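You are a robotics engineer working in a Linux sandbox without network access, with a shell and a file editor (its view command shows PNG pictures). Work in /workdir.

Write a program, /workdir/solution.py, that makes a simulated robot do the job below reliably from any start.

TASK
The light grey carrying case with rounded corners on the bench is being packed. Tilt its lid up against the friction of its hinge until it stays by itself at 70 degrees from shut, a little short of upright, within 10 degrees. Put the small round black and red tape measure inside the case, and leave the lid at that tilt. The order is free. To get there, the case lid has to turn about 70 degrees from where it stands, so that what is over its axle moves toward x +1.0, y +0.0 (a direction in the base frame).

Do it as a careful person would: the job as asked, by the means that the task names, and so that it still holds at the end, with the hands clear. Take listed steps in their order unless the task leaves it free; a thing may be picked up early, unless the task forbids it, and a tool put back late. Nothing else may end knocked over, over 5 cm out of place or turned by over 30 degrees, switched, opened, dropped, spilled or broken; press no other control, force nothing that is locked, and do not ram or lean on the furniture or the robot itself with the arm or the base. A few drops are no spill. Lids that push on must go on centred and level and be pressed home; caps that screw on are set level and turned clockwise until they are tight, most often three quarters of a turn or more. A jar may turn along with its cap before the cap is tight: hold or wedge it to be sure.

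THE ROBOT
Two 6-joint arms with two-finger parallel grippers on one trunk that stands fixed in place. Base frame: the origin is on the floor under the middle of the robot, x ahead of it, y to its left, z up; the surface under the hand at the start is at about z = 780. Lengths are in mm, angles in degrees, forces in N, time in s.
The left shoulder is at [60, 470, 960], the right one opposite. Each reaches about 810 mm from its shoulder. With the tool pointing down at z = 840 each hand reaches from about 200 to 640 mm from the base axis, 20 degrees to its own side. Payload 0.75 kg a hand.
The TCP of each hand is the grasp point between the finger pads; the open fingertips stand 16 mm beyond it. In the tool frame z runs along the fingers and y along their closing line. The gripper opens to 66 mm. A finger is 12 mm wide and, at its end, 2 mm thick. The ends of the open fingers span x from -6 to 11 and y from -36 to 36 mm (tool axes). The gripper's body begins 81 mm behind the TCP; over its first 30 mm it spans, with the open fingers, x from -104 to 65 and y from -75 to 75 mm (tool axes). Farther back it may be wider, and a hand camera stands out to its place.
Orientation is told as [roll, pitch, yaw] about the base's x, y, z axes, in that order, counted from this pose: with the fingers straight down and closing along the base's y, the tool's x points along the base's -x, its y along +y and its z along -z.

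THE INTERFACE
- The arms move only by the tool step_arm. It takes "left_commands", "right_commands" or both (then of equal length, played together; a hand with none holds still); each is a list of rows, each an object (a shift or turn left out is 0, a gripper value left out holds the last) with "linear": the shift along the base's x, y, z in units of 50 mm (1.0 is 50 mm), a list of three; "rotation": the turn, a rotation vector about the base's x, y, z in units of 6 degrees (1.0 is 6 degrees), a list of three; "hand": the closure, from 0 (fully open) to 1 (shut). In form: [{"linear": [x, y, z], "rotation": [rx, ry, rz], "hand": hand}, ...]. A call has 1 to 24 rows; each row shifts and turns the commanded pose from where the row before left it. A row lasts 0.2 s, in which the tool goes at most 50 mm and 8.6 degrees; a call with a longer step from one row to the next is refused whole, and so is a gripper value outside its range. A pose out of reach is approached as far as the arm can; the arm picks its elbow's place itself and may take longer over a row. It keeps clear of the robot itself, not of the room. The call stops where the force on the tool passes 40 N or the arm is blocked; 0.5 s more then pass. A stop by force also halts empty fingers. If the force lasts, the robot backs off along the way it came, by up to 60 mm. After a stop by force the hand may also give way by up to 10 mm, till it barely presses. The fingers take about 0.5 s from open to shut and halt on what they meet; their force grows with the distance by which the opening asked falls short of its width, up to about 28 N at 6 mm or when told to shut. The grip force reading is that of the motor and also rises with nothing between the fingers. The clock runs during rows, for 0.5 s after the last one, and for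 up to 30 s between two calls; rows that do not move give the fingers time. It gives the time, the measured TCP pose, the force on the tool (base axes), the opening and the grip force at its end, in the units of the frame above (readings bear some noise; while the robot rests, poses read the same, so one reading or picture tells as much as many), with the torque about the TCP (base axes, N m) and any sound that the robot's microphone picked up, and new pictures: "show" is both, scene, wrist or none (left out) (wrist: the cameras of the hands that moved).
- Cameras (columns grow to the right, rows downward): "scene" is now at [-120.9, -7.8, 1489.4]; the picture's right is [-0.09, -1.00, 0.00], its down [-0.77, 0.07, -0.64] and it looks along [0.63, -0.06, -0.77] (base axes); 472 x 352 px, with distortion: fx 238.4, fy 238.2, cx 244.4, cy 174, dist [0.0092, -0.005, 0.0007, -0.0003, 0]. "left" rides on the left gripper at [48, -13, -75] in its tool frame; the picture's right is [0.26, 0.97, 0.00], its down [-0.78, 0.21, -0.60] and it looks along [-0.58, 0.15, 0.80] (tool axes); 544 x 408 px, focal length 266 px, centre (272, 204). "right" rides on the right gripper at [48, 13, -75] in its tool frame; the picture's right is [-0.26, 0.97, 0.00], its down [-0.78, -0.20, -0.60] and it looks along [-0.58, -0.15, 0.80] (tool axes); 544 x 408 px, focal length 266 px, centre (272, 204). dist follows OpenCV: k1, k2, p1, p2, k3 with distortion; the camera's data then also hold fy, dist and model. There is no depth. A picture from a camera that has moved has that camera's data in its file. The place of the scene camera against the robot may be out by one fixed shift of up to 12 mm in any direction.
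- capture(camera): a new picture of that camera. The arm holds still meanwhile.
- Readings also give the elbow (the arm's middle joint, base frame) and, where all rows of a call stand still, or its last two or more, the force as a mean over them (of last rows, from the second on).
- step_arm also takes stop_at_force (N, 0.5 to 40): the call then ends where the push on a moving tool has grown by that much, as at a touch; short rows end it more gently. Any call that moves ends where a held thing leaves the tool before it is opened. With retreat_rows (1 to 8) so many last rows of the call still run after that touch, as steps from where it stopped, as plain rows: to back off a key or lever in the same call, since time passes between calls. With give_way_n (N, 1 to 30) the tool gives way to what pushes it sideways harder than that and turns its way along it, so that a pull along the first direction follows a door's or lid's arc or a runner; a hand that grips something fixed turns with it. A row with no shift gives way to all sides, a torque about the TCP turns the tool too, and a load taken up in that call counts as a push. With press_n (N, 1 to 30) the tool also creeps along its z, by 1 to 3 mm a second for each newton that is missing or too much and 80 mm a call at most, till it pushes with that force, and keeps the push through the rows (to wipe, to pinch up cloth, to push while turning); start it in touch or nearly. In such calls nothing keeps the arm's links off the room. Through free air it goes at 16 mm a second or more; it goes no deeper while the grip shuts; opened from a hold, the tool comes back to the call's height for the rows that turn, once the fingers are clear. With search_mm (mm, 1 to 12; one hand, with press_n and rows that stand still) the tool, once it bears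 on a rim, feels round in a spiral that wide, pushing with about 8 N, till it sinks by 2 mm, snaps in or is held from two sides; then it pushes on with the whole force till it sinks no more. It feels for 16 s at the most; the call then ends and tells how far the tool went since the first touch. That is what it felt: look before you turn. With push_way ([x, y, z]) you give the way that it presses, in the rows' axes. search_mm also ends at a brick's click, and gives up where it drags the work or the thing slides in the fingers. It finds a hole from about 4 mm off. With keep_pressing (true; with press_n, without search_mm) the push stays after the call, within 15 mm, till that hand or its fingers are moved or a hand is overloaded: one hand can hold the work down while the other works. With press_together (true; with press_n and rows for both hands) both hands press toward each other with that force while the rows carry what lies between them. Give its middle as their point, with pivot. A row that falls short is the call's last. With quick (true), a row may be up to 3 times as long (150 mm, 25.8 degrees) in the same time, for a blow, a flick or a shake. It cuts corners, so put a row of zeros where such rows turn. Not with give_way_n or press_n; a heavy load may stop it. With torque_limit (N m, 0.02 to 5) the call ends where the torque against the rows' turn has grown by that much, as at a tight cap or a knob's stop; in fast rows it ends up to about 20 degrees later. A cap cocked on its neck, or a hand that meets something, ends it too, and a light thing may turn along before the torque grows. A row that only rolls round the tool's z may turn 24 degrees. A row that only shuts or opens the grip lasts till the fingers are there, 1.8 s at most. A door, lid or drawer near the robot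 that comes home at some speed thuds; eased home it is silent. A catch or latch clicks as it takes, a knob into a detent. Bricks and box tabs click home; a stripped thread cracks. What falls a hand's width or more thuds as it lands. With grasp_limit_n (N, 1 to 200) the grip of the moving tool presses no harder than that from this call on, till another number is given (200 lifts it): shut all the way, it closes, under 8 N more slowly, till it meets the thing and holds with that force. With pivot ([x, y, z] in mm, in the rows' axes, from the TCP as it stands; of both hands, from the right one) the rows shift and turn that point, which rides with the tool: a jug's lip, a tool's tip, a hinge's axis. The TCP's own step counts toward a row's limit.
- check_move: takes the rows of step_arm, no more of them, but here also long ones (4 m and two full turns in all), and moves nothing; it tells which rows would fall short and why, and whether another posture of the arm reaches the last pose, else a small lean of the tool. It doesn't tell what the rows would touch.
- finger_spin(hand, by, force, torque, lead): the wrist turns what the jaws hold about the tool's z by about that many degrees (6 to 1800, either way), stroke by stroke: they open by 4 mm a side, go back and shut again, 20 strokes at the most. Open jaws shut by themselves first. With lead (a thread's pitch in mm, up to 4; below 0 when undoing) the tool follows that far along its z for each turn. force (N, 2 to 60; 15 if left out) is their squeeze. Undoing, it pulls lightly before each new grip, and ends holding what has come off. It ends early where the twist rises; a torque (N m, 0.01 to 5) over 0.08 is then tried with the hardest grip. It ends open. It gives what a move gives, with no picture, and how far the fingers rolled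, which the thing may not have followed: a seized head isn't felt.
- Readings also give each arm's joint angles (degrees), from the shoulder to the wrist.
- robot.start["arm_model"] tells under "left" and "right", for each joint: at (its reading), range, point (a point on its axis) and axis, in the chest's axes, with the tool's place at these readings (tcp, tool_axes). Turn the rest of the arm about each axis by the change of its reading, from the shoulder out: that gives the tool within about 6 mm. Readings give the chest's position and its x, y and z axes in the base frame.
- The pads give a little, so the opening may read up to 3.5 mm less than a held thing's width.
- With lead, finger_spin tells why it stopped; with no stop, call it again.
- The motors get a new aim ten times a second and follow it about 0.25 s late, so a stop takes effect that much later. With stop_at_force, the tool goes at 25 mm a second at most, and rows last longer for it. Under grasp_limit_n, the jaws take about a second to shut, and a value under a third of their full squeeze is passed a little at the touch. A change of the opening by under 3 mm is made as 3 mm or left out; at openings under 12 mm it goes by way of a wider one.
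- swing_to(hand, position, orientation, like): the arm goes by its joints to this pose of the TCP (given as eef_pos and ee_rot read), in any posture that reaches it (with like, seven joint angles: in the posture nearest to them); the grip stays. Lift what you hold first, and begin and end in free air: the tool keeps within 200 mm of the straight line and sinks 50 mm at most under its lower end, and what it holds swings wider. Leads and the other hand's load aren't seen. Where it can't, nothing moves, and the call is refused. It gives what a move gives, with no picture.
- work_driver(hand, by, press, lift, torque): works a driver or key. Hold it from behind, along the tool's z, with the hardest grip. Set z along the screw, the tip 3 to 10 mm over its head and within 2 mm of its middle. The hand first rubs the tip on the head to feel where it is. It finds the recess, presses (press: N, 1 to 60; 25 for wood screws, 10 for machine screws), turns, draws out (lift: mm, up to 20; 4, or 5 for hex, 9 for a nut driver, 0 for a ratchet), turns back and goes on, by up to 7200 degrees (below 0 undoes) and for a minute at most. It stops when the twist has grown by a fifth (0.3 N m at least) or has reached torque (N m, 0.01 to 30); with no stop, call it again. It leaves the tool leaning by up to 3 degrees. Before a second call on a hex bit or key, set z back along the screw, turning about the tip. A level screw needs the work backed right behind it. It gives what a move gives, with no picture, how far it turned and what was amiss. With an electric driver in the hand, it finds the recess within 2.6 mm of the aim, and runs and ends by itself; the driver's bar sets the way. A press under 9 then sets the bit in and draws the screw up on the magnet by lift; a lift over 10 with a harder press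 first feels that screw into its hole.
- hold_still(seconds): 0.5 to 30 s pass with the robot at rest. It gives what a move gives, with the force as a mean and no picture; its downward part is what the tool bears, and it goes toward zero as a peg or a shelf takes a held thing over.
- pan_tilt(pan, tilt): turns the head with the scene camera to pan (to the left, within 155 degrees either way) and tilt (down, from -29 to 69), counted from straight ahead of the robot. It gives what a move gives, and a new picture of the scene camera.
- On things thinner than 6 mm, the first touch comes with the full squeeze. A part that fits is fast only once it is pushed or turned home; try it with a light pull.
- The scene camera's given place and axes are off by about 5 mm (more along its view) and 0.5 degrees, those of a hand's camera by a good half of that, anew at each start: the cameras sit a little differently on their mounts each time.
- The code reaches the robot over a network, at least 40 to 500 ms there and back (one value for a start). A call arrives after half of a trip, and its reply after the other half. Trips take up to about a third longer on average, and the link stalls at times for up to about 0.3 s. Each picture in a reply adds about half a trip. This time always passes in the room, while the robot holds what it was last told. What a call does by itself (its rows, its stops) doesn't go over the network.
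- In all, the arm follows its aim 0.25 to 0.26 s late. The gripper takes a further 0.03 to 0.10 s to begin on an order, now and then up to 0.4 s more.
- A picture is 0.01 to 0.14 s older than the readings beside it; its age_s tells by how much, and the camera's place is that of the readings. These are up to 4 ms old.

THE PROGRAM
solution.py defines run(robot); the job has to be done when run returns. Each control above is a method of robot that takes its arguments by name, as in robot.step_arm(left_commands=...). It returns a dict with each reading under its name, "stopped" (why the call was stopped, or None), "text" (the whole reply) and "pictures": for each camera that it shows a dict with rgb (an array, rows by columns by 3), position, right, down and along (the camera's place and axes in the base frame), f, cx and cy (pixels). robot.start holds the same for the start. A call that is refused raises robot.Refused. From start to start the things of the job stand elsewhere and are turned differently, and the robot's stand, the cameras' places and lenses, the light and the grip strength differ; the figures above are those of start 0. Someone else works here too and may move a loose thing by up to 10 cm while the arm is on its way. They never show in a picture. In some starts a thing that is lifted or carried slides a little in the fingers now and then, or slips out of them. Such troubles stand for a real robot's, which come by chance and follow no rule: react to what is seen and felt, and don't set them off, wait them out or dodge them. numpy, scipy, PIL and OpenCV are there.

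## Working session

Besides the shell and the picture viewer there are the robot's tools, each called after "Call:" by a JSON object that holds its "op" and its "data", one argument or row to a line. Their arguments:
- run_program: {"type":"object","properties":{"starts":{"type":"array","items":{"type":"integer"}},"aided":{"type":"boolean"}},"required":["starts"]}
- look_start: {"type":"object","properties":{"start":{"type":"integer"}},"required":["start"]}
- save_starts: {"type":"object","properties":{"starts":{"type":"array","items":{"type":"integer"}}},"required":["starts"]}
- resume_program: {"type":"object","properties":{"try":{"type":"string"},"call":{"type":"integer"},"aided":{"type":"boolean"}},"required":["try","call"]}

Start 0 reads:
time: 0.0
left_eef_pos: [301.0, 470.3, 1183.8]
left_ee_rot: [0.0, 0.3, -0.1]
left_contact_force: [-0.2, 0.1, 1.0]
left_wrist_torque: [-0.02, -0.03, 0.02]
left_width: 65.9
left_grip_force: 0.0
left_joint angles: [-0.1, -17.5, 0.0, 84.0, 0.0, 113.8, -0.2]
left_elbow: [27.1, 470.0, 1264.0]
right_eef_pos: [294.3, -198.0, 1187.8]
right_ee_rot: [-0.5, 0.5, -0.1]
right_contact_force: [1.6, 0.9, 1.5]
right_wrist_torque: [-0.02, 0.01, 0.02]
right_width: 65.9
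right_grip_force: 0.0
right_joint angles: [49.3, 6.8, 0.0, 56.2, 0.0, 117.8, 49.3]
right_elbow: [121.1, -399.1, 1251.2]
chest position: [-0.1, -0.2, 960.0]
chest axes: [[1.0, -0.0004, 0.0], [0.0004, 1.0, 0.0], [0.0, 0.0, 1.0]]
head pan, tilt: [-5.2, 50.5]
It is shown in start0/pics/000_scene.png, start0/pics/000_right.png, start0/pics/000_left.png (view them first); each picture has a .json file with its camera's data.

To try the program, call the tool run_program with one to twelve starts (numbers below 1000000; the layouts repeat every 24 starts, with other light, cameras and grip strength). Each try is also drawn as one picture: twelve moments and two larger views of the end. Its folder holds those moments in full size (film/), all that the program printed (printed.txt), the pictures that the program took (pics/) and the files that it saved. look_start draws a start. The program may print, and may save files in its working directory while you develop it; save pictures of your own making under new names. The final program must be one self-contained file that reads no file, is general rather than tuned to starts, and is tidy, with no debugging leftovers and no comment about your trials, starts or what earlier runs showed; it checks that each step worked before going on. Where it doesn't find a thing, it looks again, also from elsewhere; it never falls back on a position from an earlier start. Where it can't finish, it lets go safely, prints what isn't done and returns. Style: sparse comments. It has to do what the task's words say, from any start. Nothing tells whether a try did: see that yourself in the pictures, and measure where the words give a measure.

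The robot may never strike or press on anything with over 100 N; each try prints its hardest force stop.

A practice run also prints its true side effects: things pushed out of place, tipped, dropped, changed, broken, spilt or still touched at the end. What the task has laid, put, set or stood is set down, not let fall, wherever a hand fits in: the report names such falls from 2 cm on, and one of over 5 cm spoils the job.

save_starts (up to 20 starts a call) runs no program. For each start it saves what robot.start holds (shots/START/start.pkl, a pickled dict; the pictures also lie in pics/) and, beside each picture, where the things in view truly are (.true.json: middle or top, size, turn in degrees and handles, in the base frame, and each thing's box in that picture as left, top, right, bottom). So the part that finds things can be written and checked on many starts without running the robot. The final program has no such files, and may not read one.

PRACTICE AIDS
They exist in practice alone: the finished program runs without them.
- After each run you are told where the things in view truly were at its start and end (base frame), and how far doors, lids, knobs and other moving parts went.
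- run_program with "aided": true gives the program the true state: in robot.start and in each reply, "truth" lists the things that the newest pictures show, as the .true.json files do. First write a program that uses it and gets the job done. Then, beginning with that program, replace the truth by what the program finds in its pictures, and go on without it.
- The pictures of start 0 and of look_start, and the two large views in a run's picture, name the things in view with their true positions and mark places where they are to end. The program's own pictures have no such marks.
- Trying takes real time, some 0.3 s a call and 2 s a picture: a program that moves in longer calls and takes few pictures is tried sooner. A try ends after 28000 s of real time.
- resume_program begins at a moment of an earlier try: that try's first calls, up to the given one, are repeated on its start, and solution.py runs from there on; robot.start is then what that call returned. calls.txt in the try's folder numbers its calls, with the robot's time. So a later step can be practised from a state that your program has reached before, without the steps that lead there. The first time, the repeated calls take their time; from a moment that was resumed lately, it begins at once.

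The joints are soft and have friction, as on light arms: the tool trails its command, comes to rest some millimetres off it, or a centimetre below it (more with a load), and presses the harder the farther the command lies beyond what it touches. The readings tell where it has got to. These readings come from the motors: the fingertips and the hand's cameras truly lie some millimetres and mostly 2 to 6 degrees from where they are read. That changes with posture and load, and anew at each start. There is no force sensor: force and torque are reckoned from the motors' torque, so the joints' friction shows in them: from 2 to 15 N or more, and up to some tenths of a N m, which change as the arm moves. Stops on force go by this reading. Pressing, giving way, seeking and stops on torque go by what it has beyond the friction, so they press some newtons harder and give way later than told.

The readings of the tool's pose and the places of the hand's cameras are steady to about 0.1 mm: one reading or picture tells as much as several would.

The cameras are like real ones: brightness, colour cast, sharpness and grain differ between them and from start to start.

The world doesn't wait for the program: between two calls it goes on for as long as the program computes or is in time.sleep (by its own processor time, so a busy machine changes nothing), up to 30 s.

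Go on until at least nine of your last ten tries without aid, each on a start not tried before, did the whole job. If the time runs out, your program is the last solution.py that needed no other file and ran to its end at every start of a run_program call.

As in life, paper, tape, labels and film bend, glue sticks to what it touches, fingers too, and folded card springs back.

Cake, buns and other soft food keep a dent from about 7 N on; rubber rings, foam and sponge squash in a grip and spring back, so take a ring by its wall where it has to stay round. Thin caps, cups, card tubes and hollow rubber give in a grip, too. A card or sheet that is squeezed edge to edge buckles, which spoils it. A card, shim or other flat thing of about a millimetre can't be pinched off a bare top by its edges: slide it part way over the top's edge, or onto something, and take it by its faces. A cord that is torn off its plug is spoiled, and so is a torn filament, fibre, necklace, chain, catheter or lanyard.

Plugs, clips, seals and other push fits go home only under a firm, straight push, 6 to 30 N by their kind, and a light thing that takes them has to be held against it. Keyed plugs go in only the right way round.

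```bash
cd /workdir; ls -laR . | head -50; cat start0/pics/*.json; nproc; python3 -V; pip list 2>/dev/null
```

```text
.:
total 16
drwxr-xr-x  4 agent agent 4096 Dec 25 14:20 .
drwxr-xr-x 22 root  root  4096 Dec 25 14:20 ..
drwxr-xr-x  2 agent agent 4096 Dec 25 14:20 pics
drwxr-xr-x  3 agent agent 4096 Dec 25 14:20 start0

./pics:
total 8
drwxr-xr-x 2 agent agent 4096 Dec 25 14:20 .
drwxr-xr-x 4 agent agent 4096 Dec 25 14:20 ..

./start0:
total 12
drwxr-xr-x 3 agent agent 4096 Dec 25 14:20 .
drwxr-xr-x 4 agent agent 4096 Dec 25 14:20 ..
drwxr-xr-x 2 agent agent 4096 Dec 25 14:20 pics

./start0/pics:
total 912
drwxr-xr-x 2 agent agent   4096 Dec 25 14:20 .
drwxr-xr-x 3 agent agent   4096 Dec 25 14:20 ..
-rw-r--r-- 1 agent agent    193 Jan  1  1970 000_left.json
-rw-r--r-- 1 agent agent 334877 Jan  1  1970 000_left.png
-rw-r--r-- 1 agent agent    198 Jan  1  1970 000_right.json
-rw-r--r-- 1 agent agent 308006 Jan  1  1970 000_right.png
-rw-r--r-- 1 agent agent    274 Jan  1  1970 000_scene.json
-rw-r--r-- 1 agent agent 262676 Jan  1  1970 000_scene.png
{"position": [254.2, 457.2, 1259.1], "right": [-0.2554, 0.9669, 0.001], "down": [0.7794, 0.2053, 0.5919], "along": [0.5721, 0.152, -0.806], "f": 265.7, "cx": 272.0, "cy": 204.0, "age_s": 0.093}{"position": [245.8, -184.9, 1262.2], "right": [0.2563, 0.9666, -0.011], "down": [0.7805, -0.2002, 0.5923], "along": [0.5702, -0.1605, -0.8056], "f": 265.7, "cx": 272.0, "cy": 204.0, "age_s": 0.102}{"position": [-120.9, -7.8, 1489.4], "right": [-0.0919, -0.9958, 0.0], "down": [-0.7688, 0.0709, -0.6356], "along": [0.6329, -0.0584, -0.772], "f": 238.4, "cx": 244.4, "cy": 174.0, "fy": 238.2, "dist": [0.0092, -0.005, 0.0007, -0.0003, 0], "model": "radial", "age_s": 0.101}2
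Python 3.13.15
```

View /workdir/start0/pics/000_scene.png

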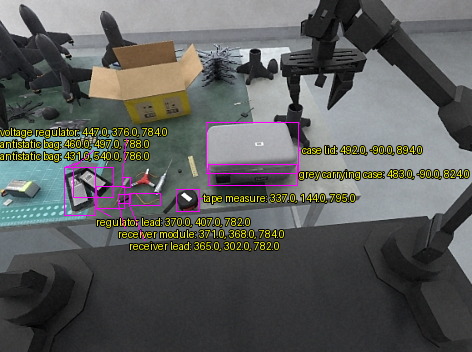

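View /workdir/start0/pics/000_right.png

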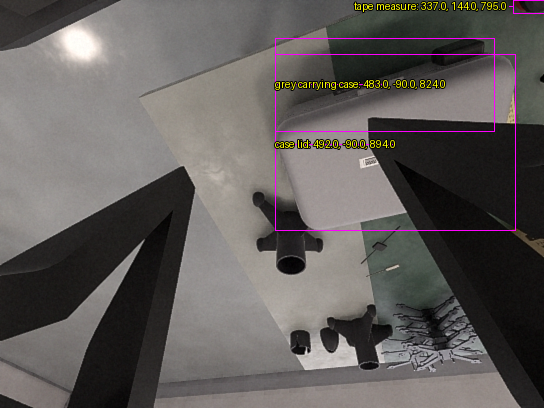

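View /workdir/start0/pics/000_left.png

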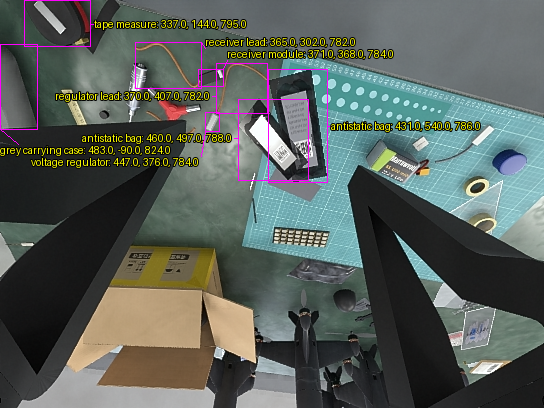

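Call:
{"op": "save_starts", "data": {
  "starts": [0,1,2,3,4,5,6,7,8,9,10,11,12,13,14,15,16,17,18,19]
}}

```text
shots/0: start.pkl, pics/000_scene.true.json, pics/000_right.true.json, pics/000_left.true.json
shots/1: start.pkl, pics/000_scene.true.json, pics/000_right.true.json, pics/000_left.true.json
shots/2: start.pkl, pics/000_scene.true.json, pics/000_right.true.json, pics/000_left.true.json
shots/3: start.pkl, pics/000_scene.true.json, pics/000_right.true.json, pics/000_left.true.json
shots/4: start.pkl, pics/000_scene.true.json, pics/000_right.true.json, pics/000_left.true.json
shots/5: start.pkl, pics/000_scene.true.json, pics/000_right.true.json, pics/000_left.true.json
shots/6: start.pkl, pics/000_scene.true.json, pics/000_right.true.json, pics/000_left.true.json
shots/7: start.pkl, pics/000_scene.true.json, pics/000_right.true.json, pics/000_left.true.json
shots/8: start.pkl, pics/000_scene.true.json, pics/000_right.true.json, pics/000_left.true.json
shots/9: start.pkl, pics/000_scene.true.json, pics/000_right.true.json, pics/000_left.true.json
shots/10: start.pkl, pics/000_scene.true.json, pics/000_right.true.json, pics/000_left.true.json
shots/11: start.pkl, pics/000_scene.true.json, pics/000_right.true.json, pics/000_left.true.json
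shots/12: start.pkl, pics/000_scene.true.json, pics/000_right.true.json, pics/000_left.true.json
shots/13: start.pkl, pics/000_scene.true.json, pics/000_right.true.json, pics/000_left.true.json
shots/14: start.pkl, pics/000_scene.true.json, pics/000_right.true.json, pics/000_left.true.json
shots/15: start.pkl, pics/000_scene.true.json, pics/000_right.true.json, pics/000_left.true.json
shots/16: start.pkl, pics/000_scene.true.json, pics/000_right.true.json, pics/000_left.true.json
shots/17: start.pkl, pics/000_scene.true.json, pics/000_right.true.json, pics/000_left.true.json
shots/18: start.pkl, pics/000_scene.true.json, pics/000_right.true.json, pics/000_left.true.json
shots/19: start.pkl, pics/000_scene.true.json, pics/000_right.true.json, pics/000_left.true.json
```

Call:
{"op": "save_starts", "data": {
  "starts": [20,21,22,23,24,25,26,27,28,29,30,31,32,33,34,35,36,37,38,39]
}}

```text
shots/20: start.pkl, pics/000_scene.true.json, pics/000_right.true.json, pics/000_left.true.json
shots/21: start.pkl, pics/000_scene.true.json, pics/000_right.true.json, pics/000_left.true.json
shots/22: start.pkl, pics/000_scene.true.json, pics/000_right.true.json, pics/000_left.true.json
shots/23: start.pkl, pics/000_scene.true.json, pics/000_right.true.json, pics/000_left.true.json
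shots/24: start.pkl, pics/000_scene.true.json, pics/000_right.true.json, pics/000_left.true.json
shots/25: start.pkl, pics/000_scene.true.json, pics/000_right.true.json, pics/000_left.true.json
shots/26: start.pkl, pics/000_scene.true.json, pics/000_right.true.json, pics/000_left.true.json
shots/27: start.pkl, pics/000_scene.true.json, pics/000_right.true.json, pics/000_left.true.json
shots/28: start.pkl, pics/000_scene.true.json, pics/000_right.true.json, pics/000_left.true.json
shots/29: start.pkl, pics/000_scene.true.json, pics/000_right.true.json, pics/000_left.true.json
shots/30: start.pkl, pics/000_scene.true.json, pics/000_right.true.json, pics/000_left.true.json
shots/31: start.pkl, pics/000_scene.true.json, pics/000_right.true.json, pics/000_left.true.json
shots/32: start.pkl, pics/000_scene.true.json, pics/000_right.true.json, pics/000_left.true.json
shots/33: start.pkl, pics/000_scene.true.json, pics/000_right.true.json, pics/000_left.true.json
shots/34: start.pkl, pics/000_scene.true.json, pics/000_right.true.json, pics/000_left.true.json
shots/35: start.pkl, pics/000_scene.true.json, pics/000_right.true.json, pics/000_left.true.json
shots/36: start.pkl, pics/000_scene.true.json, pics/000_right.true.json, pics/000_left.true.json
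shots/37: start.pkl, pics/000_scene.true.json, pics/000_right.true.json, pics/000_left.true.json
shots/38: start.pkl, pics/000_scene.true.json, pics/000_right.true.json, pics/000_left.true.json
shots/39: start.pkl, pics/000_scene.true.json, pics/000_right.true.json, pics/000_left.true.json
```

```bash
cd /workdir; ls shots/0 shots/0/pics; cat shots/0/pics/000_scene.true.json; echo; python3 -c "
import pickle,pprint
d=pickle.load(open('shots/0/start.pkl','rb'))
for k,v in d.items():
    if k=='pictures':
        for c,p in v.items(): print(c,{a:(b if a!='rgb' else b.shape) for a,b in p.items()})
    else: print(k); pprint.pprint(v,width=200)
"; python3 -c "
import numpy,scipy,cv2,PIL
print(numpy.__version__,scipy.__version__,cv2.__version__,PIL.__version__)
import importlib
for m in ['matplotlib','sklearn','torch','skimage','numba']:
    try: importlib.import_module(m); print(m,'ok')
    except Exception as e: print(m,'no')
"; which gcc g++ cc; free -g
```

```text
shots/0:
pics
start.pkl

shots/0/pics:
000_left.json
000_left.png
000_left.true.json
000_right.json
000_right.png
000_right.true.json
000_scene.json
000_scene.png
000_scene.true.json
{"time_s": 0.0, "things": [{"name": "case lid", "centre": [492.0, -90.0, 894.0], "handles": [[380.0, -90.0, 875.0]], "moves": "turns", "axis": [0.0, 1.0, 0.0], "pivot": [604.0, -90.0, 868.0], "now": -0.0, "shut_open": [0.0, 105.0], "box": [206, 122, 298, 173]}, {"name": "tape measure", "centre": [337.0, 144.0, 795.0], "size": [68.0, 66.0, 31.0], "yaw": -155.0, "tilt": 0, "foot_top_z": [780.0, 811.0], "box": [176, 189, 199, 211]}, {"name": "regulator lead", "centre": [370.0, 407.0, 782.0], "corners": [[429.0, 383.0, 784.0], [429.0, 383.0, 784.0], [355.0, 459.0, 782.0], [341.0, 416.0, 782.0]], "top_z": 784.0, "box": [96, 186, 124, 208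]}, {"name": "receiver module", "centre": [371.0, 368.0, 784.0], "size": [39.0, 16.0, 9.0], "yaw": 120.0, "tilt": 0, "foot_top_z": [780.0, 789.0], "box": [118, 194, 130, 203]}, {"name": "antistatic bag", "centre": [431.0, 540.0, 786.0], "size": [216.0, 157.0, 8.0], "yaw": 180.0, "tilt": 0, "foot_top_z": [782.0, 790.0], "box": [64, 167, 95, 215]}, {"name": "antistatic bag", "centre": [460.0, 497.0, 788.0], "size": [148.0, 146.0, 11.0], "yaw": 180.0, "tilt": 3, "foot_top_z": [778.0, 799.0], "box": [73, 167, 113, 197]}, {"name": "grey carrying case", "centre": [483.0, -90.0, 824.0], "size": [231.0, 309.0, 88.0], "yaw": 0.0, "tilt": 0, "foot_top_z": [780.0, 868.0], "box": [208, 164, 297, 185]}, {"name": "voltage regulator", "centre": [447.0, 376.0, 784.0], "size": [36.0, 14.0, 8.0], "yaw": 160.0, "tilt": 0, "foot_top_z": [780.0, 788.0], "box": [122, 177, 130, 187]}, {"name": "receiver lead", "centre": [365.0, 302.0, 782.0], "corners": [[356.0, 246.0, 782.0], [393.0, 341.0, 783.0], [381.0, 350.0, 784.0], [343.0, 278.0, 782.0]], "top_z": 784.0, "box": [129, 193, 160, 205]}]}
stopped
None
text
('time: 0.0\n'
 'left_eef_pos: [301.0, 470.3, 1183.8]\n'
 'left_ee_rot: [0.0, 0.3, -0.1]\n'
 'left_contact_force: [-0.2, 0.1, 1.0]\n'
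 'left_wrist_torque: [-0.02, -0.03, 0.02]\n'
 'left_width: 65.9\n'
 'left_grip_force: 0.0\n'
 'left_joint angles: [-0.1, -17.5, 0.0, 84.0, 0.0, 113.8, -0.2]\n'
 'left_elbow: [27.1, 470.0, 1264.0]\n'
 'right_eef_pos: [294.3, -198.0, 1187.8]\n'
 'right_ee_rot: [-0.5, 0.5, -0.1]\n'
 'right_contact_force: [1.6, 0.9, 1.5]\n'
 'right_wrist_torque: [-0.02, 0.01, 0.02]\n'
 'right_width: 65.9\n'
 'right_grip_force: 0.0\n'
 'right_joint angles: [49.3, 6.8, 0.0, 56.2, 0.0, 117.8, 49.3]\n'
 'right_elbow: [121.1, -399.1, 1251.2]\n'
 'chest position: [-0.1, -0.2, 960.0]\n'
 'chest axes: [[1.0, -0.0004, 0.0], [0.0004, 1.0, 0.0], [0.0, 0.0, 1.0]]\n'
 'head pan, tilt: [-5.2, 50.5]')
time
0.0
left_eef_pos
[301.0, 470.3, 1183.8]
left_ee_rot
[0.0, 0.3, -0.1]
left_contact_force
[-0.2, 0.1, 1.0]
left_wrist_torque
[-0.02, -0.03, 0.02]
left_width
65.9
left_grip_force
0.0
left_joint angles
[-0.1, -17.5, 0.0, 84.0, 0.0, 113.8, -0.2]
left_elbow
[27.1, 470.0, 1264.0]
right_eef_pos
[294.3, -198.0, 1187.8]
right_ee_rot
[-0.5, 0.5, -0.1]
right_contact_force
[1.6, 0.9, 1.5]
right_wrist_torque
[-0.02, 0.01, 0.02]
right_width
65.9
right_grip_force
0.0
right_joint angles
[49.3, 6.8, 0.0, 56.2, 0.0, 117.8, 49.3]
right_elbow
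[121.1, -399.1, 1251.2]
chest position
[-0.1, -0.2, 960.0]
chest axes
[[1.0, -0.0004, 0.0], [0.0004, 1.0, 0.0], [0.0, 0.0, 1.0]]
head pan, tilt
[-5.2, 50.5]
scene {'position': array([-120.9,   -7.8, 1489.4]), 'right': array([-0.0919, -0.9958,  0.    ]), 'down': array([-0.7688,  0.0709, -0.6356]), 'along': array([ 0.6329, -0.0584, -0.772 ]), 'f': 238.4, 'cx': 244.4, 'cy': 174.0, 'fy': 238.2, 'dist': array([ 0.0092, -0.005 ,  0.0007, -0.0003,  0.    ]), 'model': 'radial', 'age_s': 0.101, 'rgb': (352, 472, 3)}
right {'position': array([ 245.8, -184.9, 1262.2]), 'right': array([ 0.2563,  0.9666, -0.011 ]), 'down': array([ 0.7805, -0.2002,  0.5923]), 'along': array([ 0.5702, -0.1605, -0.8056]), 'f': 265.7, 'cx': 272.0, 'cy': 204.0, 'age_s': 0.102, 'rgb': (408, 544, 3)}
left {'position': array([ 254.2,  457.2, 1259.1]), 'right': array([-0.2554,  0.9669,  0.001 ]), 'down': array([0.7794, 0.2053, 0.5919]), 'along': array([ 0.5721,  0.152 , -0.806 ]), 'f': 265.7, 'cx': 272.0, 'cy': 204.0, 'age_s': 0.093, 'rgb': (408, 544, 3)}
arm_model
{'left': {'at': [-0.12, -17.48, 0.0, 84.03, 0.0, 113.81, -0.2],
          'axis': [[0.0, 0.0, -1.0], [-0.0021, 1.0, 0.0], [0.0, 0.0, 0.0], [-0.0021, 1.0, 0.0], [-0.9174, -0.0019, -0.398], [-0.0021, 1.0, -0.0001], [0.0061, 0.0001, 1.0]],
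          'point': [[60.0, 470.0, -48.1], [60.0, 470.0, 0.0], [60.0, 470.0, 0.0], [26.7, 469.9, 304.0], [210.2, 470.3, 383.6], [301.9, 470.5, 423.4], [301.3, 470.5, 318.7]],
          'range': [[-175.0, 175.0], [-104.0, 70.0], [0.0, 0.0], [2.0, 178.0], [-175.0, 175.0], [-105.0, 126.0], [-175.0, 175.0]],
          'slides': [False, False, False, False, False, False, False],
          'tcp': [300.8, 470.5, 223.7],
          'tool_axes': [[-1.0, 0.0007, 0.0053], [0.0007, 1.0, -0.0001], [-0.0053, -0.0001, -1.0]]},
 'right': {'at': [49.25, 6.75, 0.0, 56.19, 0.04, 117.78, 49.26],
           'axis': [[0.0, 0.0, 1.0], [-0.7576, 0.6527, 0.0], [0.0, 0.0, 0.0], [-0.7576, 0.6527, 0.0], [0.5813, 0.6746, 0.455], [-0.7578, 0.6525, 0.0006], [-0.0087, -0.0091, -0.9999]],
           'point': [[60.0, -470.0, -48.0], [60.0, -470.0, 0.0], [60.0, -470.0, 0.0], [121.6, -398.5, 290.9], [237.9, -263.6, 381.9], [296.0, -196.1, 427.4], [295.1, -197.0, 322.7]],
           'range': [[-175.0, 175.0], [-104.0, 70.0], [0.0, 0.0], [2.0, 178.0], [-175.0, 175.0], [-105.0, 126.0], [-175.0, 175.0]],
           'slides': [False, False, False, False, False, False, False],
           'tcp': [294.3, -197.9, 227.7],
           'tool_axes': [[-1.0, 0.0006, 0.0079], [0.0006, 1.0, -0.0091], [-0.0079, -0.0091, -0.9999]]}}
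2.3.5 1.16.1 4.12.0 12.3.0
matplotlib no
sklearn no
torch no
skimage no
numba no
               total        used        free      shared  buff/cache   available
Mem:               3           0           3           0           0           3
Swap:              0           0           0which: no gcc in (/usr/local/sbin:/usr/local/bin:/usr/sbin:/usr/bin:/sbin:/bin)
which: no g++ in (/usr/local/sbin:/usr/local/bin:/usr/sbin:/usr/bin:/sbin:/bin)
which: no cc in (/usr/local/sbin:/usr/local/bin:/usr/sbin:/usr/bin:/sbin:/bin)
```

```bash
cd /workdir; mkdir -p dev; cat > dev/summ.py <<'E'
import pickle,json,numpy as np,cv2,sys
ims=[]
for s in range(40):
    d=pickle.load(open(f'shots/{s}/start.pkl','rb'))
    T={}
    for c in ['scene','left','right']:
        for t in json.load(open(f'shots/{s}/pics/000_{c}.true.json'))['things']: T[t['name']]=t
    l=T.get('case lid',{});c=T.get('grey carrying case',{});t=T.get('tape measure',{})
    print(s,'lid',l.get('centre'),l.get('handles'),l.get('pivot'),l.get('axis'),l.get('now'),'| case',c.get('centre'),c.get('size'),c.get('yaw'),'| tape',t.get('centre'),t.get('size'),t.get('yaw'),t.get('foot_top_z'))
    print('    ',d['left_eef_pos'],d['right_eef_pos'],d['chest position'],d['chest axes'][0],d['head pan, tilt'],d['pictures']['scene']['position'],d['pictures']['scene']['f'],d['pictures']['scene']['rgb'].shape,d['pictures']['left']['f'])
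    ims.append(d['pictures']['scene']['rgb'])
for k in range(2):
    rows=[np.hstack([cv2.resize(i,(472,352)) for i in ims[k*12+r*3:k*12+r*3+3]]) for r in range(4)]
    cv2.imwrite(f'dev/m{k}.png',np.vstack(rows)[:,:,::-1])
E
python3 dev/summ.py
```

```text
0 lid [492.0, -90.0, 894.0] [[380.0, -90.0, 875.0]] [604.0, -90.0, 868.0] [0.0, 1.0, 0.0] -0.0 | case [483.0, -90.0, 824.0] [231.0, 309.0, 88.0] 0.0 | tape [337.0, 144.0, 795.0] [68.0, 66.0, 31.0] -155.0 [780.0, 811.0]
     [301.0, 470.3, 1183.8] [294.3, -198.0, 1187.8] [-0.1, -0.2, 960.0] [1.0, -0.0004, 0.0] [-5.2, 50.5] [-120.9   -7.8 1489.4] 238.4 (352, 472, 3) 265.7
1 lid [542.0, -40.0, 894.0] [[430.0, -40.0, 875.0]] [654.0, -40.0, 868.0] [0.0, 1.0, 0.0] -0.0 | case None None None | tape [392.0, 182.0, 795.0] [68.0, 66.0, 31.0] 168.0 [780.0, 811.0]
     [301.1, 469.6, 1185.2] [256.9, -135.4, 1187.7] [0.2, 0.0, 960.0] [1.0, -0.0004, 0.0] [-2.9, 47.8] [-117.7   -4.5 1493.7] 190.2 (352, 472, 3) 265.7
2 lid [492.0, -90.0, 894.0] [[380.0, -90.0, 875.0]] [604.0, -90.0, 868.0] [0.0, 1.0, 0.0] -0.0 | case [483.0, -90.0, 824.0] [231.0, 309.0, 88.0] 0.0 | tape [394.0, 144.0, 796.0] [68.0, 66.0, 31.0] 116.0 [780.0, 812.0]
     [300.6, 469.8, 1188.6] [295.8, -195.9, 1188.5] [0.0, -0.0, 960.0] [1.0, -0.0004, 0.0] [-4.8, 42.2] [-112.3   -7.9 1502.7] 206.2 (352, 472, 3) 265.7
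3 lid [492.0, -90.0, 894.0] [[380.0, -90.0, 875.0]] [604.0, -90.0, 868.0] [0.0, 1.0, 0.0] -0.0 | case [483.0, -90.0, 824.0] [231.0, 309.0, 88.0] 0.0 | tape [345.0, 135.0, 795.0] [68.0, 66.0, 31.0] -148.0 [780.0, 811.0]
     [300.7, 469.5, 1185.7] [259.5, -130.1, 1188.1] [-0.0, -0.0, 960.0] [1.0, 0.0, 0.0] [-18.4, 51.4] [-126.1  -26.9 1488. ] 205.1 (352, 472, 3) 265.7
4 lid [492.0, -40.0, 894.0] [[380.0, -40.0, 875.0]] [604.0, -40.0, 868.0] [0.0, 1.0, 0.0] -0.0 | case [483.0, -40.0, 824.0] [231.0, 309.0, 88.0] 0.0 | tape [359.0, 186.0, 796.0] [68.0, 66.0, 31.0] 129.0 [780.0, 812.0]
     [263.1, 124.1, 1188.0] [266.2, -116.8, 1187.8] [-0.0, -0.0, 960.2] [1.0, -0.0004, 0.0] [-13.7, 39.8] [-112.7  -23.  1506.6] 214.7 (352, 472, 3) 265.7
5 lid [492.0, -90.0, 894.0] [[380.0, -90.0, 875.0]] [604.0, -90.0, 868.0] [0.0, 1.0, 0.0] -0.0 | case [483.0, -90.0, 824.0] [231.0, 309.0, 88.0] 0.0 | tape [382.0, 128.0, 795.0] [68.0, 66.0, 31.0] 111.0 [780.0, 811.0]
     [300.7, 469.7, 1183.9] [296.9, -193.4, 1188.2] [-0.1, -0.1, 960.1] [1.0, -0.0004, 0.0] [-6.1, 43.8] [-114.    -9.9 1500. ] 239.7 (352, 472, 3) 265.7
6 lid [492.0, -90.0, 894.0] [[380.0, -90.0, 875.0]] [604.0, -90.0, 868.0] [0.0, 1.0, 0.0] -0.0 | case [483.0, -90.0, 824.0] [231.0, 309.0, 88.0] 0.0 | tape [421.0, 126.0, 796.0] [68.0, 66.0, 31.0] -76.0 [780.0, 813.0]
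     [300.8, 469.7, 1185.4] [265.8, -117.2, 1187.4] [0.1, -0.0, 960.0] [1.0, -0.0004, 0.0] [-15.5, 51.1] [-124.3  -22.9 1488.6] 209.8 (352, 472, 3) 265.7
7 lid [492.0, -40.0, 894.0] [[380.0, -40.0, 875.0]] [604.0, -40.0, 868.0] [0.0, 1.0, 0.0] -0.0 | case None None None | tape [398.0, 186.0, 795.0] [68.0, 66.0, 31.0] -126.0 [780.0, 811.0]
     [300.7, 469.9, 1186.2] [258.7, -131.2, 1188.0] [0.1, 0.1, 960.0] [1.0, -0.0004, 0.0] [-12.4, 46.3] [-118.1  -19.5 1496. ] 238.1 (352, 472, 3) 265.7
8 lid [492.0, -90.0, 894.0] [[380.0, -90.0, 875.0]] [604.0, -90.0, 868.0] [0.0, 1.0, 0.0] -0.0 | case [483.0, -90.0, 824.0] [231.0, 309.0, 88.0] 0.0 | tape [375.0, 141.0, 796.0] [68.0, 66.0, 31.0] 115.0 [780.0, 812.0]
     [300.8, 470.1, 1185.2] [293.8, -198.4, 1188.0] [0.1, 0.1, 960.0] [1.0, 0.0, 0.0] [3.8, 50.7] [-120.9    5.7 1489.2] 215.1 (352, 472, 3) 265.7
9 lid [492.0, -90.0, 894.0] [[380.0, -90.0, 875.0]] [604.0, -90.0, 868.0] [0.0, 1.0, 0.0] -0.0 | case [483.0, -90.0, 824.0] [231.0, 309.0, 88.0] 0.0 | tape [366.0, 154.0, 796.0] [68.0, 66.0, 31.0] 175.0 [780.0, 812.0]
     [300.4, 469.6, 1183.5] [251.4, -144.7, 1188.3] [0.0, -0.1, 959.9] [1.0, -0.0004, 0.0] [-7.0, 48.2] [-118.6  -10.7 1493.1] 246.2 (352, 472, 3) 265.7
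10 lid [492.0, -90.0, 894.0] [[380.0, -90.0, 875.0]] [604.0, -90.0, 868.0] [0.0, 1.0, 0.0] -0.0 | case [483.0, -90.0, 824.0] [231.0, 309.0, 88.0] 0.0 | tape [365.0, 139.0, 796.0] [68.0, 66.0, 31.0] 13.0 [780.0, 812.0]
     [300.9, 469.7, 1185.1] [295.9, -195.3, 1187.7] [0.0, -0.1, 959.9] [1.0, -0.0004, 0.0] [5.7, 37.7] [-108.6    9.8 1510.3] 199.0 (352, 472, 3) 265.7
11 lid [542.0, -40.0, 894.0] [[430.0, -40.0, 875.0]] [654.0, -40.0, 868.0] [0.0, 1.0, 0.0] -0.0 | case None None None | tape [436.0, 166.0, 795.0] [68.0, 66.0, 31.0] -92.0 [780.0, 811.0]
     [265.1, 118.8, 1188.1] [300.3, -470.3, 1158.3] [-0.1, -0.0, 959.9] [1.0, 0.0, 0.0] [-13.1, 47.5] [-119.6  -20.4 1494.2] 191.8 (352, 472, 3) 265.7
12 lid [492.0, -90.0, 894.0] [[380.0, -90.0, 875.0]] [604.0, -90.0, 868.0] [0.0, 1.0, 0.0] -0.0 | case [483.0, -90.0, 824.0] [231.0, 309.0, 88.0] 0.0 | tape [367.0, 156.0, 796.0] [68.0, 66.0, 31.0] 2.0 [780.0, 812.0]
     [300.3, 470.1, 1186.3] [301.5, -186.6, 1188.0] [0.1, -0.1, 960.1] [1.0, 0.0, 0.0] [3.1, 35.9] [-107.     5.5 1513.5] 191.8 (352, 472, 3) 265.7
13 lid [492.0, -40.0, 894.0] [[380.0, -40.0, 875.0]] [604.0, -40.0, 868.0] [0.0, 1.0, 0.0] -0.0 | case [483.0, -40.0, 824.0] [231.0, 309.0, 88.0] 0.0 | tape [389.0, 169.0, 795.0] [68.0, 66.0, 31.0] -12.0 [780.0, 811.0]
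     [300.9, 469.8, 1183.0] [268.1, -111.6, 1186.3] [0.1, 0.1, 959.8] [1.0, -0.0004, 0.0] [12.1, 46.4] [-118.1   19.  1495.8] 203.0 (352, 472, 3) 265.7
14 lid [492.0, -40.0, 894.0] [[380.0, -40.0, 875.0]] [604.0, -40.0, 868.0] [0.0, 1.0, 0.0] -0.0 | case None None None | tape [354.0, 175.0, 795.0] [68.0, 66.0, 31.0] -63.0 [780.0, 811.0]
     [300.5, 470.6, 1185.9] [258.4, -132.2, 1187.6] [-0.0, -0.1, 959.8] [1.0, 0.0, 0.0] [4.8, 43.0] [-113.1    7.9 1501.3] 243.4 (352, 472, 3) 265.7
15 lid [492.0, -90.0, 894.0] [[380.0, -90.0, 875.0]] [604.0, -90.0, 868.0] [0.0, 1.0, 0.0] -0.0 | case [483.0, -90.0, 824.0] [231.0, 309.0, 88.0] 0.0 | tape [386.0, 143.0, 796.0] [68.0, 66.0, 31.0] 28.0 [780.0, 812.0]
     [300.8, 470.1, 1185.4] [260.4, -127.9, 1188.1] [-0.1, -0.0, 959.9] [1.0, -0.0004, 0.0] [-17.6, 37.6] [-112.7  -29.9 1510.4] 191.9 (352, 472, 3) 265.7
16 lid [492.0, -90.0, 894.0] [[380.0, -90.0, 875.0]] [604.0, -90.0, 868.0] [0.0, 1.0, 0.0] -0.0 | case [483.0, -90.0, 824.0] [231.0, 309.0, 88.0] 0.0 | tape [357.0, 126.0, 795.0] [68.0, 66.0, 31.0] 158.0 [780.0, 811.0]
     [300.8, 470.2, 1184.1] [252.3, -142.9, 1187.7] [0.2, 0.0, 960.0] [1.0, 0.0, 0.0] [0.7, 43.6] [-1.1340e+02  1.1000e+00  1.5002e+03] 217.5 (352, 472, 3) 265.7
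17 lid [492.0, -40.0, 894.0] [[380.0, -40.0, 875.0]] [604.0, -40.0, 868.0] [0.0, 1.0, 0.0] -0.0 | case None None None | tape [364.0, 172.0, 795.0] [68.0, 66.0, 31.0] 154.0 [780.0, 811.0]
     [300.6, 470.4, 1158.4] [300.5, -470.4, 1158.1] [-0.1, -0.1, 960.1] [1.0, 0.0, 0.0] [-8.0, 47.4] [-118.1  -12.5 1494.2] 248.5 (352, 472, 3) 265.7
18 lid [492.0, -90.0, 894.0] [[380.0, -90.0, 875.0]] [604.0, -90.0, 868.0] [0.0, 1.0, 0.0] -0.0 | case [483.0, -90.0, 824.0] [231.0, 309.0, 88.0] 0.0 | tape [420.0, 126.0, 796.0] [68.0, 66.0, 31.0] -85.0 [780.0, 812.0]
     [300.5, 469.8, 1184.5] [294.2, -196.8, 1188.3] [0.1, -0.1, 960.2] [1.0, -0.0004, 0.0] [1.8, 46.8] [-116.6    2.9 1495.2] 247.8 (352, 472, 3) 265.7
19 lid [492.0, -40.0, 894.0] [[380.0, -40.0, 875.0]] [604.0, -40.0, 868.0] [0.0, 1.0, 0.0] -0.0 | case [483.0, -40.0, 824.0] [231.0, 309.0, 88.0] 0.0 | tape [343.0, 191.0, 795.0] [68.0, 66.0, 31.0] -44.0 [780.0, 811.0]
     [261.9, 124.9, 1186.9] [258.4, -132.1, 1187.5] [0.1, -0.2, 960.0] [1.0, 0.0, 0.0] [-2.2, 52.6] [-123.    -3.3 1486.4] 198.6 (352, 472, 3) 265.7
20 lid [492.0, -40.0, 894.0] [[380.0, -40.0, 875.0]] [604.0, -40.0, 868.0] [0.0, 1.0, 0.0] -0.0 | case None None None | tape [343.0, 195.0, 795.0] [68.0, 66.0, 31.0] 17.0 [780.0, 811.0]
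     [300.3, 469.7, 1185.7] [258.1, -133.7, 1187.7] [-0.1, -0.1, 959.9] [1.0, 0.0, 0.0] [5.2, 42.4] [-112.6    8.6 1502.2] 230.3 (352, 472, 3) 265.7
21 lid [492.0, -40.0, 894.0] [[380.0, -40.0, 875.0]] [604.0, -40.0, 868.0] [0.0, 1.0, 0.0] -0.0 | case None None None | tape [412.0, 174.0, 795.0] [68.0, 66.0, 31.0] 40.0 [780.0, 811.0]
     [258.7, 131.9, 1187.6] [259.1, -131.3, 1187.5] [0.1, -0.2, 960.0] [1.0, 0.0, 0.0] [-15.5, 50.7] [-123.9  -23.1 1489.2] 202.2 (352, 472, 3) 265.7
22 lid [492.0, -90.0, 894.0] [[380.0, -90.0, 875.0]] [604.0, -90.0, 868.0] [0.0, 1.0, 0.0] -0.0 | case [483.0, -90.0, 824.0] [231.0, 309.0, 88.0] 0.0 | tape [342.0, 137.0, 795.0] [68.0, 66.0, 31.0] 35.0 [780.0, 811.0]
     [300.6, 469.6, 1182.9] [257.2, -134.4, 1187.6] [-0.0, 0.0, 960.0] [1.0, 0.0, 0.0] [-5.7, 52.7] [-123.5   -8.3 1486.1] 237.4 (352, 472, 3) 265.7
23 lid [492.0, -40.0, 894.0] [[380.0, -40.0, 875.0]] [604.0, -40.0, 868.0] [0.0, 1.0, 0.0] -0.0 | case [483.0, -40.0, 824.0] [231.0, 309.0, 88.0] 0.0 | tape [356.0, 176.0, 795.0] [68.0, 66.0, 31.0] -73.0 [780.0, 811.0]
     [300.5, 469.5, 1184.5] [263.7, -121.1, 1187.8] [-0.1, 0.0, 960.1] [1.0, -0.0004, 0.0] [13.6, 41.8] [-114.3   22.5 1503.3] 190.5 (352, 472, 3) 265.7
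24 lid [492.0, -90.0, 894.0] [[380.0, -90.0, 875.0]] [604.0, -90.0, 868.0] [0.0, 1.0, 0.0] -0.0 | case [483.0, -90.0, 824.0] [231.0, 309.0, 88.0] 0.0 | tape [337.0, 144.0, 795.0] [68.0, 66.0, 31.0] -155.0 [780.0, 811.0]
     [300.9, 470.3, 1183.3] [253.9, -141.0, 1187.6] [-0.1, -0.0, 959.9] [1.0, -0.0004, 0.0] [6.0, 49.3] [-119.7    9.2 1491.3] 208.3 (352, 472, 3) 265.7
25 lid [542.0, -40.0, 894.0] [[430.0, -40.0, 875.0]] [654.0, -40.0, 868.0] [0.0, 1.0, 0.0] -0.0 | case None None None | tape [392.0, 182.0, 795.0] [68.0, 66.0, 31.0] 168.0 [780.0, 811.0]
     [255.4, 138.4, 1188.1] [261.9, -125.3, 1187.3] [-0.1, 0.1, 960.2] [1.0, 0.0, 0.0] [-4.5, 41.0] [-111.2   -7.6 1504.6] 210.7 (352, 472, 3) 265.7
26 lid [492.0, -90.0, 894.0] [[380.0, -90.0, 875.0]] [604.0, -90.0, 868.0] [0.0, 1.0, 0.0] -0.0 | case [483.0, -90.0, 824.0] [231.0, 309.0, 88.0] 0.0 | tape [394.0, 144.0, 796.0] [68.0, 66.0, 31.0] 116.0 [780.0, 812.0]
     [300.7, 470.0, 1188.8] [267.7, -113.5, 1187.4] [0.2, 0.2, 960.0] [1.0, -0.0004, 0.0] [-16.6, 42.1] [-115.9  -27.1 1502.8] 252.7 (352, 472, 3) 265.7
27 lid [492.0, -90.0, 894.0] [[380.0, -90.0, 875.0]] [604.0, -90.0, 868.0] [0.0, 1.0, 0.0] -0.0 | case [483.0, -90.0, 824.0] [231.0, 309.0, 88.0] 0.0 | tape [345.0, 135.0, 795.0] [68.0, 66.0, 31.0] -148.0 [780.0, 811.0]
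     [300.8, 469.7, 1185.7] [266.3, -115.9, 1187.8] [-0.0, 0.2, 960.1] [1.0, -0.0004, 0.0] [-15.0, 44.9] [-117.8  -23.9 1498.2] 196.0 (352, 472, 3) 265.7
28 lid [492.0, -40.0, 894.0] [[380.0, -40.0, 875.0]] [604.0, -40.0, 868.0] [0.0, 1.0, 0.0] -0.0 | case None None None | tape [359.0, 186.0, 796.0] [68.0, 66.0, 31.0] 129.0 [780.0, 812.0]
     [266.5, 116.7, 1188.0] [300.4, -470.3, 1158.3] [-0.0, -0.2, 959.7] [1.0, 0.0, 0.0] [-16.3, 38.3] [-112.7  -27.7 1509.3] 186.8 (352, 472, 3) 265.7
29 lid [492.0, -90.0, 894.0] [[380.0, -90.0, 875.0]] [604.0, -90.0, 868.0] [0.0, 1.0, 0.0] -0.0 | case [483.0, -90.0, 824.0] [231.0, 309.0, 88.0] 0.0 | tape [382.0, 128.0, 795.0] [68.0, 66.0, 31.0] 111.0 [780.0, 811.0]
     [300.6, 470.4, 1183.3] [256.0, -137.0, 1187.6] [-0.0, -0.1, 959.8] [1.0, -0.0004, 0.0] [-12.4, 50.7] [-122.8  -18.5 1489.2] 227.3 (352, 472, 3) 265.7
30 lid [492.0, -90.0, 894.0] [[380.0, -90.0, 875.0]] [604.0, -90.0, 868.0] [0.0, 1.0, 0.0] -0.0 | case [483.0, -90.0, 824.0] [231.0, 309.0, 88.0] 0.0 | tape [421.0, 126.0, 796.0] [68.0, 66.0, 31.0] -76.0 [780.0, 813.0]
     [300.6, 469.8, 1185.3] [251.7, -144.7, 1187.9] [-0.1, 0.0, 960.1] [1.0, -0.0004, 0.0] [-22.5, 50.8] [-127.5  -32.8 1489. ] 185.1 (352, 472, 3) 265.7
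31 lid [492.0, -40.0, 894.0] [[380.0, -40.0, 875.0]] [604.0, -40.0, 868.0] [0.0, 1.0, 0.0] -0.0 | case [483.0, -40.0, 824.0] [231.0, 309.0, 88.0] 0.0 | tape [398.0, 186.0, 795.0] [68.0, 66.0, 31.0] -126.0 [780.0, 811.0]
     [300.8, 470.1, 1186.2] [265.3, -118.8, 1187.6] [0.0, -0.0, 960.1] [1.0, -0.0004, 0.0] [-3.7, 44.5] [-114.4   -6.  1498.8] 195.3 (352, 472, 3) 265.7
32 lid [492.0, -90.0, 894.0] [[380.0, -90.0, 875.0]] [604.0, -90.0, 868.0] [0.0, 1.0, 0.0] -0.0 | case [483.0, -90.0, 824.0] [231.0, 309.0, 88.0] 0.0 | tape [375.0, 141.0, 796.0] [68.0, 66.0, 31.0] 115.0 [780.0, 812.0]
     [300.7, 470.2, 1186.0] [265.5, -117.5, 1187.8] [0.0, -0.1, 960.0] [1.0, -0.0004, 0.0] [-5.6, 41.8] [-112.1   -9.3 1503.3] 192.6 (352, 472, 3) 265.7
33 lid [492.0, -90.0, 894.0] [[380.0, -90.0, 875.0]] [604.0, -90.0, 868.0] [0.0, 1.0, 0.0] -0.0 | case [483.0, -90.0, 824.0] [231.0, 309.0, 88.0] 0.0 | tape [366.0, 154.0, 796.0] [68.0, 66.0, 31.0] 175.0 [780.0, 812.0]
     [300.8, 469.4, 1183.7] [260.2, -128.5, 1187.9] [0.1, 0.2, 959.9] [1.0, -0.0004, 0.0] [2.5, 38.7] [-109.     4.2 1508.6] 205.8 (352, 472, 3) 265.7
34 lid [492.0, -90.0, 894.0] [[380.0, -90.0, 875.0]] [604.0, -90.0, 868.0] [0.0, 1.0, 0.0] -0.0 | case [483.0, -90.0, 824.0] [231.0, 309.0, 88.0] 0.0 | tape [365.0, 139.0, 796.0] [68.0, 66.0, 31.0] 13.0 [780.0, 812.0]
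     [300.7, 469.8, 1185.3] [255.9, -137.5, 1187.9] [-0.0, 0.1, 960.2] [1.0, -0.0004, 0.0] [6.0, 53.7] [-124.8    8.6 1484.7] 196.4 (352, 472, 3) 265.7
35 lid [542.0, -40.0, 894.0] [[430.0, -40.0, 875.0]] [654.0, -40.0, 868.0] [0.0, 1.0, 0.0] -0.0 | case None None None | tape [436.0, 166.0, 795.0] [68.0, 66.0, 31.0] -92.0 [780.0, 811.0]
     [267.3, 114.1, 1187.8] [267.4, -112.2, 1186.9] [0.0, 0.3, 960.1] [1.0, -0.0004, 0.0] [-5.3, 38.3] [-109.1   -9.  1509.1] 212.8 (352, 472, 3) 265.7
36 lid [492.0, -90.0, 894.0] [[380.0, -90.0, 875.0]] [604.0, -90.0, 868.0] [0.0, 1.0, 0.0] -0.0 | case [483.0, -90.0, 824.0] [231.0, 309.0, 88.0] 0.0 | tape [367.0, 156.0, 796.0] [68.0, 66.0, 31.0] 2.0 [780.0, 812.0]
     [300.6, 470.0, 1186.2] [263.7, -121.9, 1187.7] [0.0, -0.0, 959.9] [1.0, 0.0, 0.0] [-11.2, 42.2] [-113.9  -18.5 1502.5] 250.5 (352, 472, 3) 265.7
37 lid [492.0, -40.0, 894.0] [[380.0, -40.0, 875.0]] [604.0, -40.0, 868.0] [0.0, 1.0, 0.0] -0.0 | case [483.0, -40.0, 824.0] [231.0, 309.0, 88.0] 0.0 | tape [389.0, 169.0, 795.0] [68.0, 66.0, 31.0] -12.0 [780.0, 811.0]
     [300.8, 469.6, 1184.0] [265.8, -117.0, 1187.2] [-0.0, -0.0, 960.2] [1.0, -0.0004, 0.0] [-10.9, 45.2] [-116.5  -17.3 1497.8] 229.3 (352, 472, 3) 265.7
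38 lid [492.0, -40.0, 894.0] [[380.0, -40.0, 875.0]] [604.0, -40.0, 868.0] [0.0, 1.0, 0.0] -0.0 | case None None None | tape [354.0, 175.0, 795.0] [68.0, 66.0, 31.0] -63.0 [780.0, 811.0]
     [266.7, 114.2, 1187.7] [300.7, -470.4, 1158.1] [-0.1, -0.1, 960.0] [1.0, 0.0, 0.0] [-19.4, 56.8] [-132.7  -26.2 1480.4] 201.3 (352, 472, 3) 265.7
39 lid [492.0, -90.0, 894.0] [[380.0, -90.0, 875.0]] [604.0, -90.0, 868.0] [0.0, 1.0, 0.0] -0.0 | case [483.0, -90.0, 824.0] [231.0, 309.0, 88.0] 0.0 | tape [386.0, 143.0, 796.0] [68.0, 66.0, 31.0] 28.0 [780.0, 812.0]
     [300.8, 470.1, 1184.7] [267.4, -112.7, 1187.0] [0.1, -0.0, 960.1] [1.0, -0.0004, 0.0] [-19.6, 48.8] [-123.8  -29.6 1492.1] 217.0 (352, 472, 3) 265.7
```

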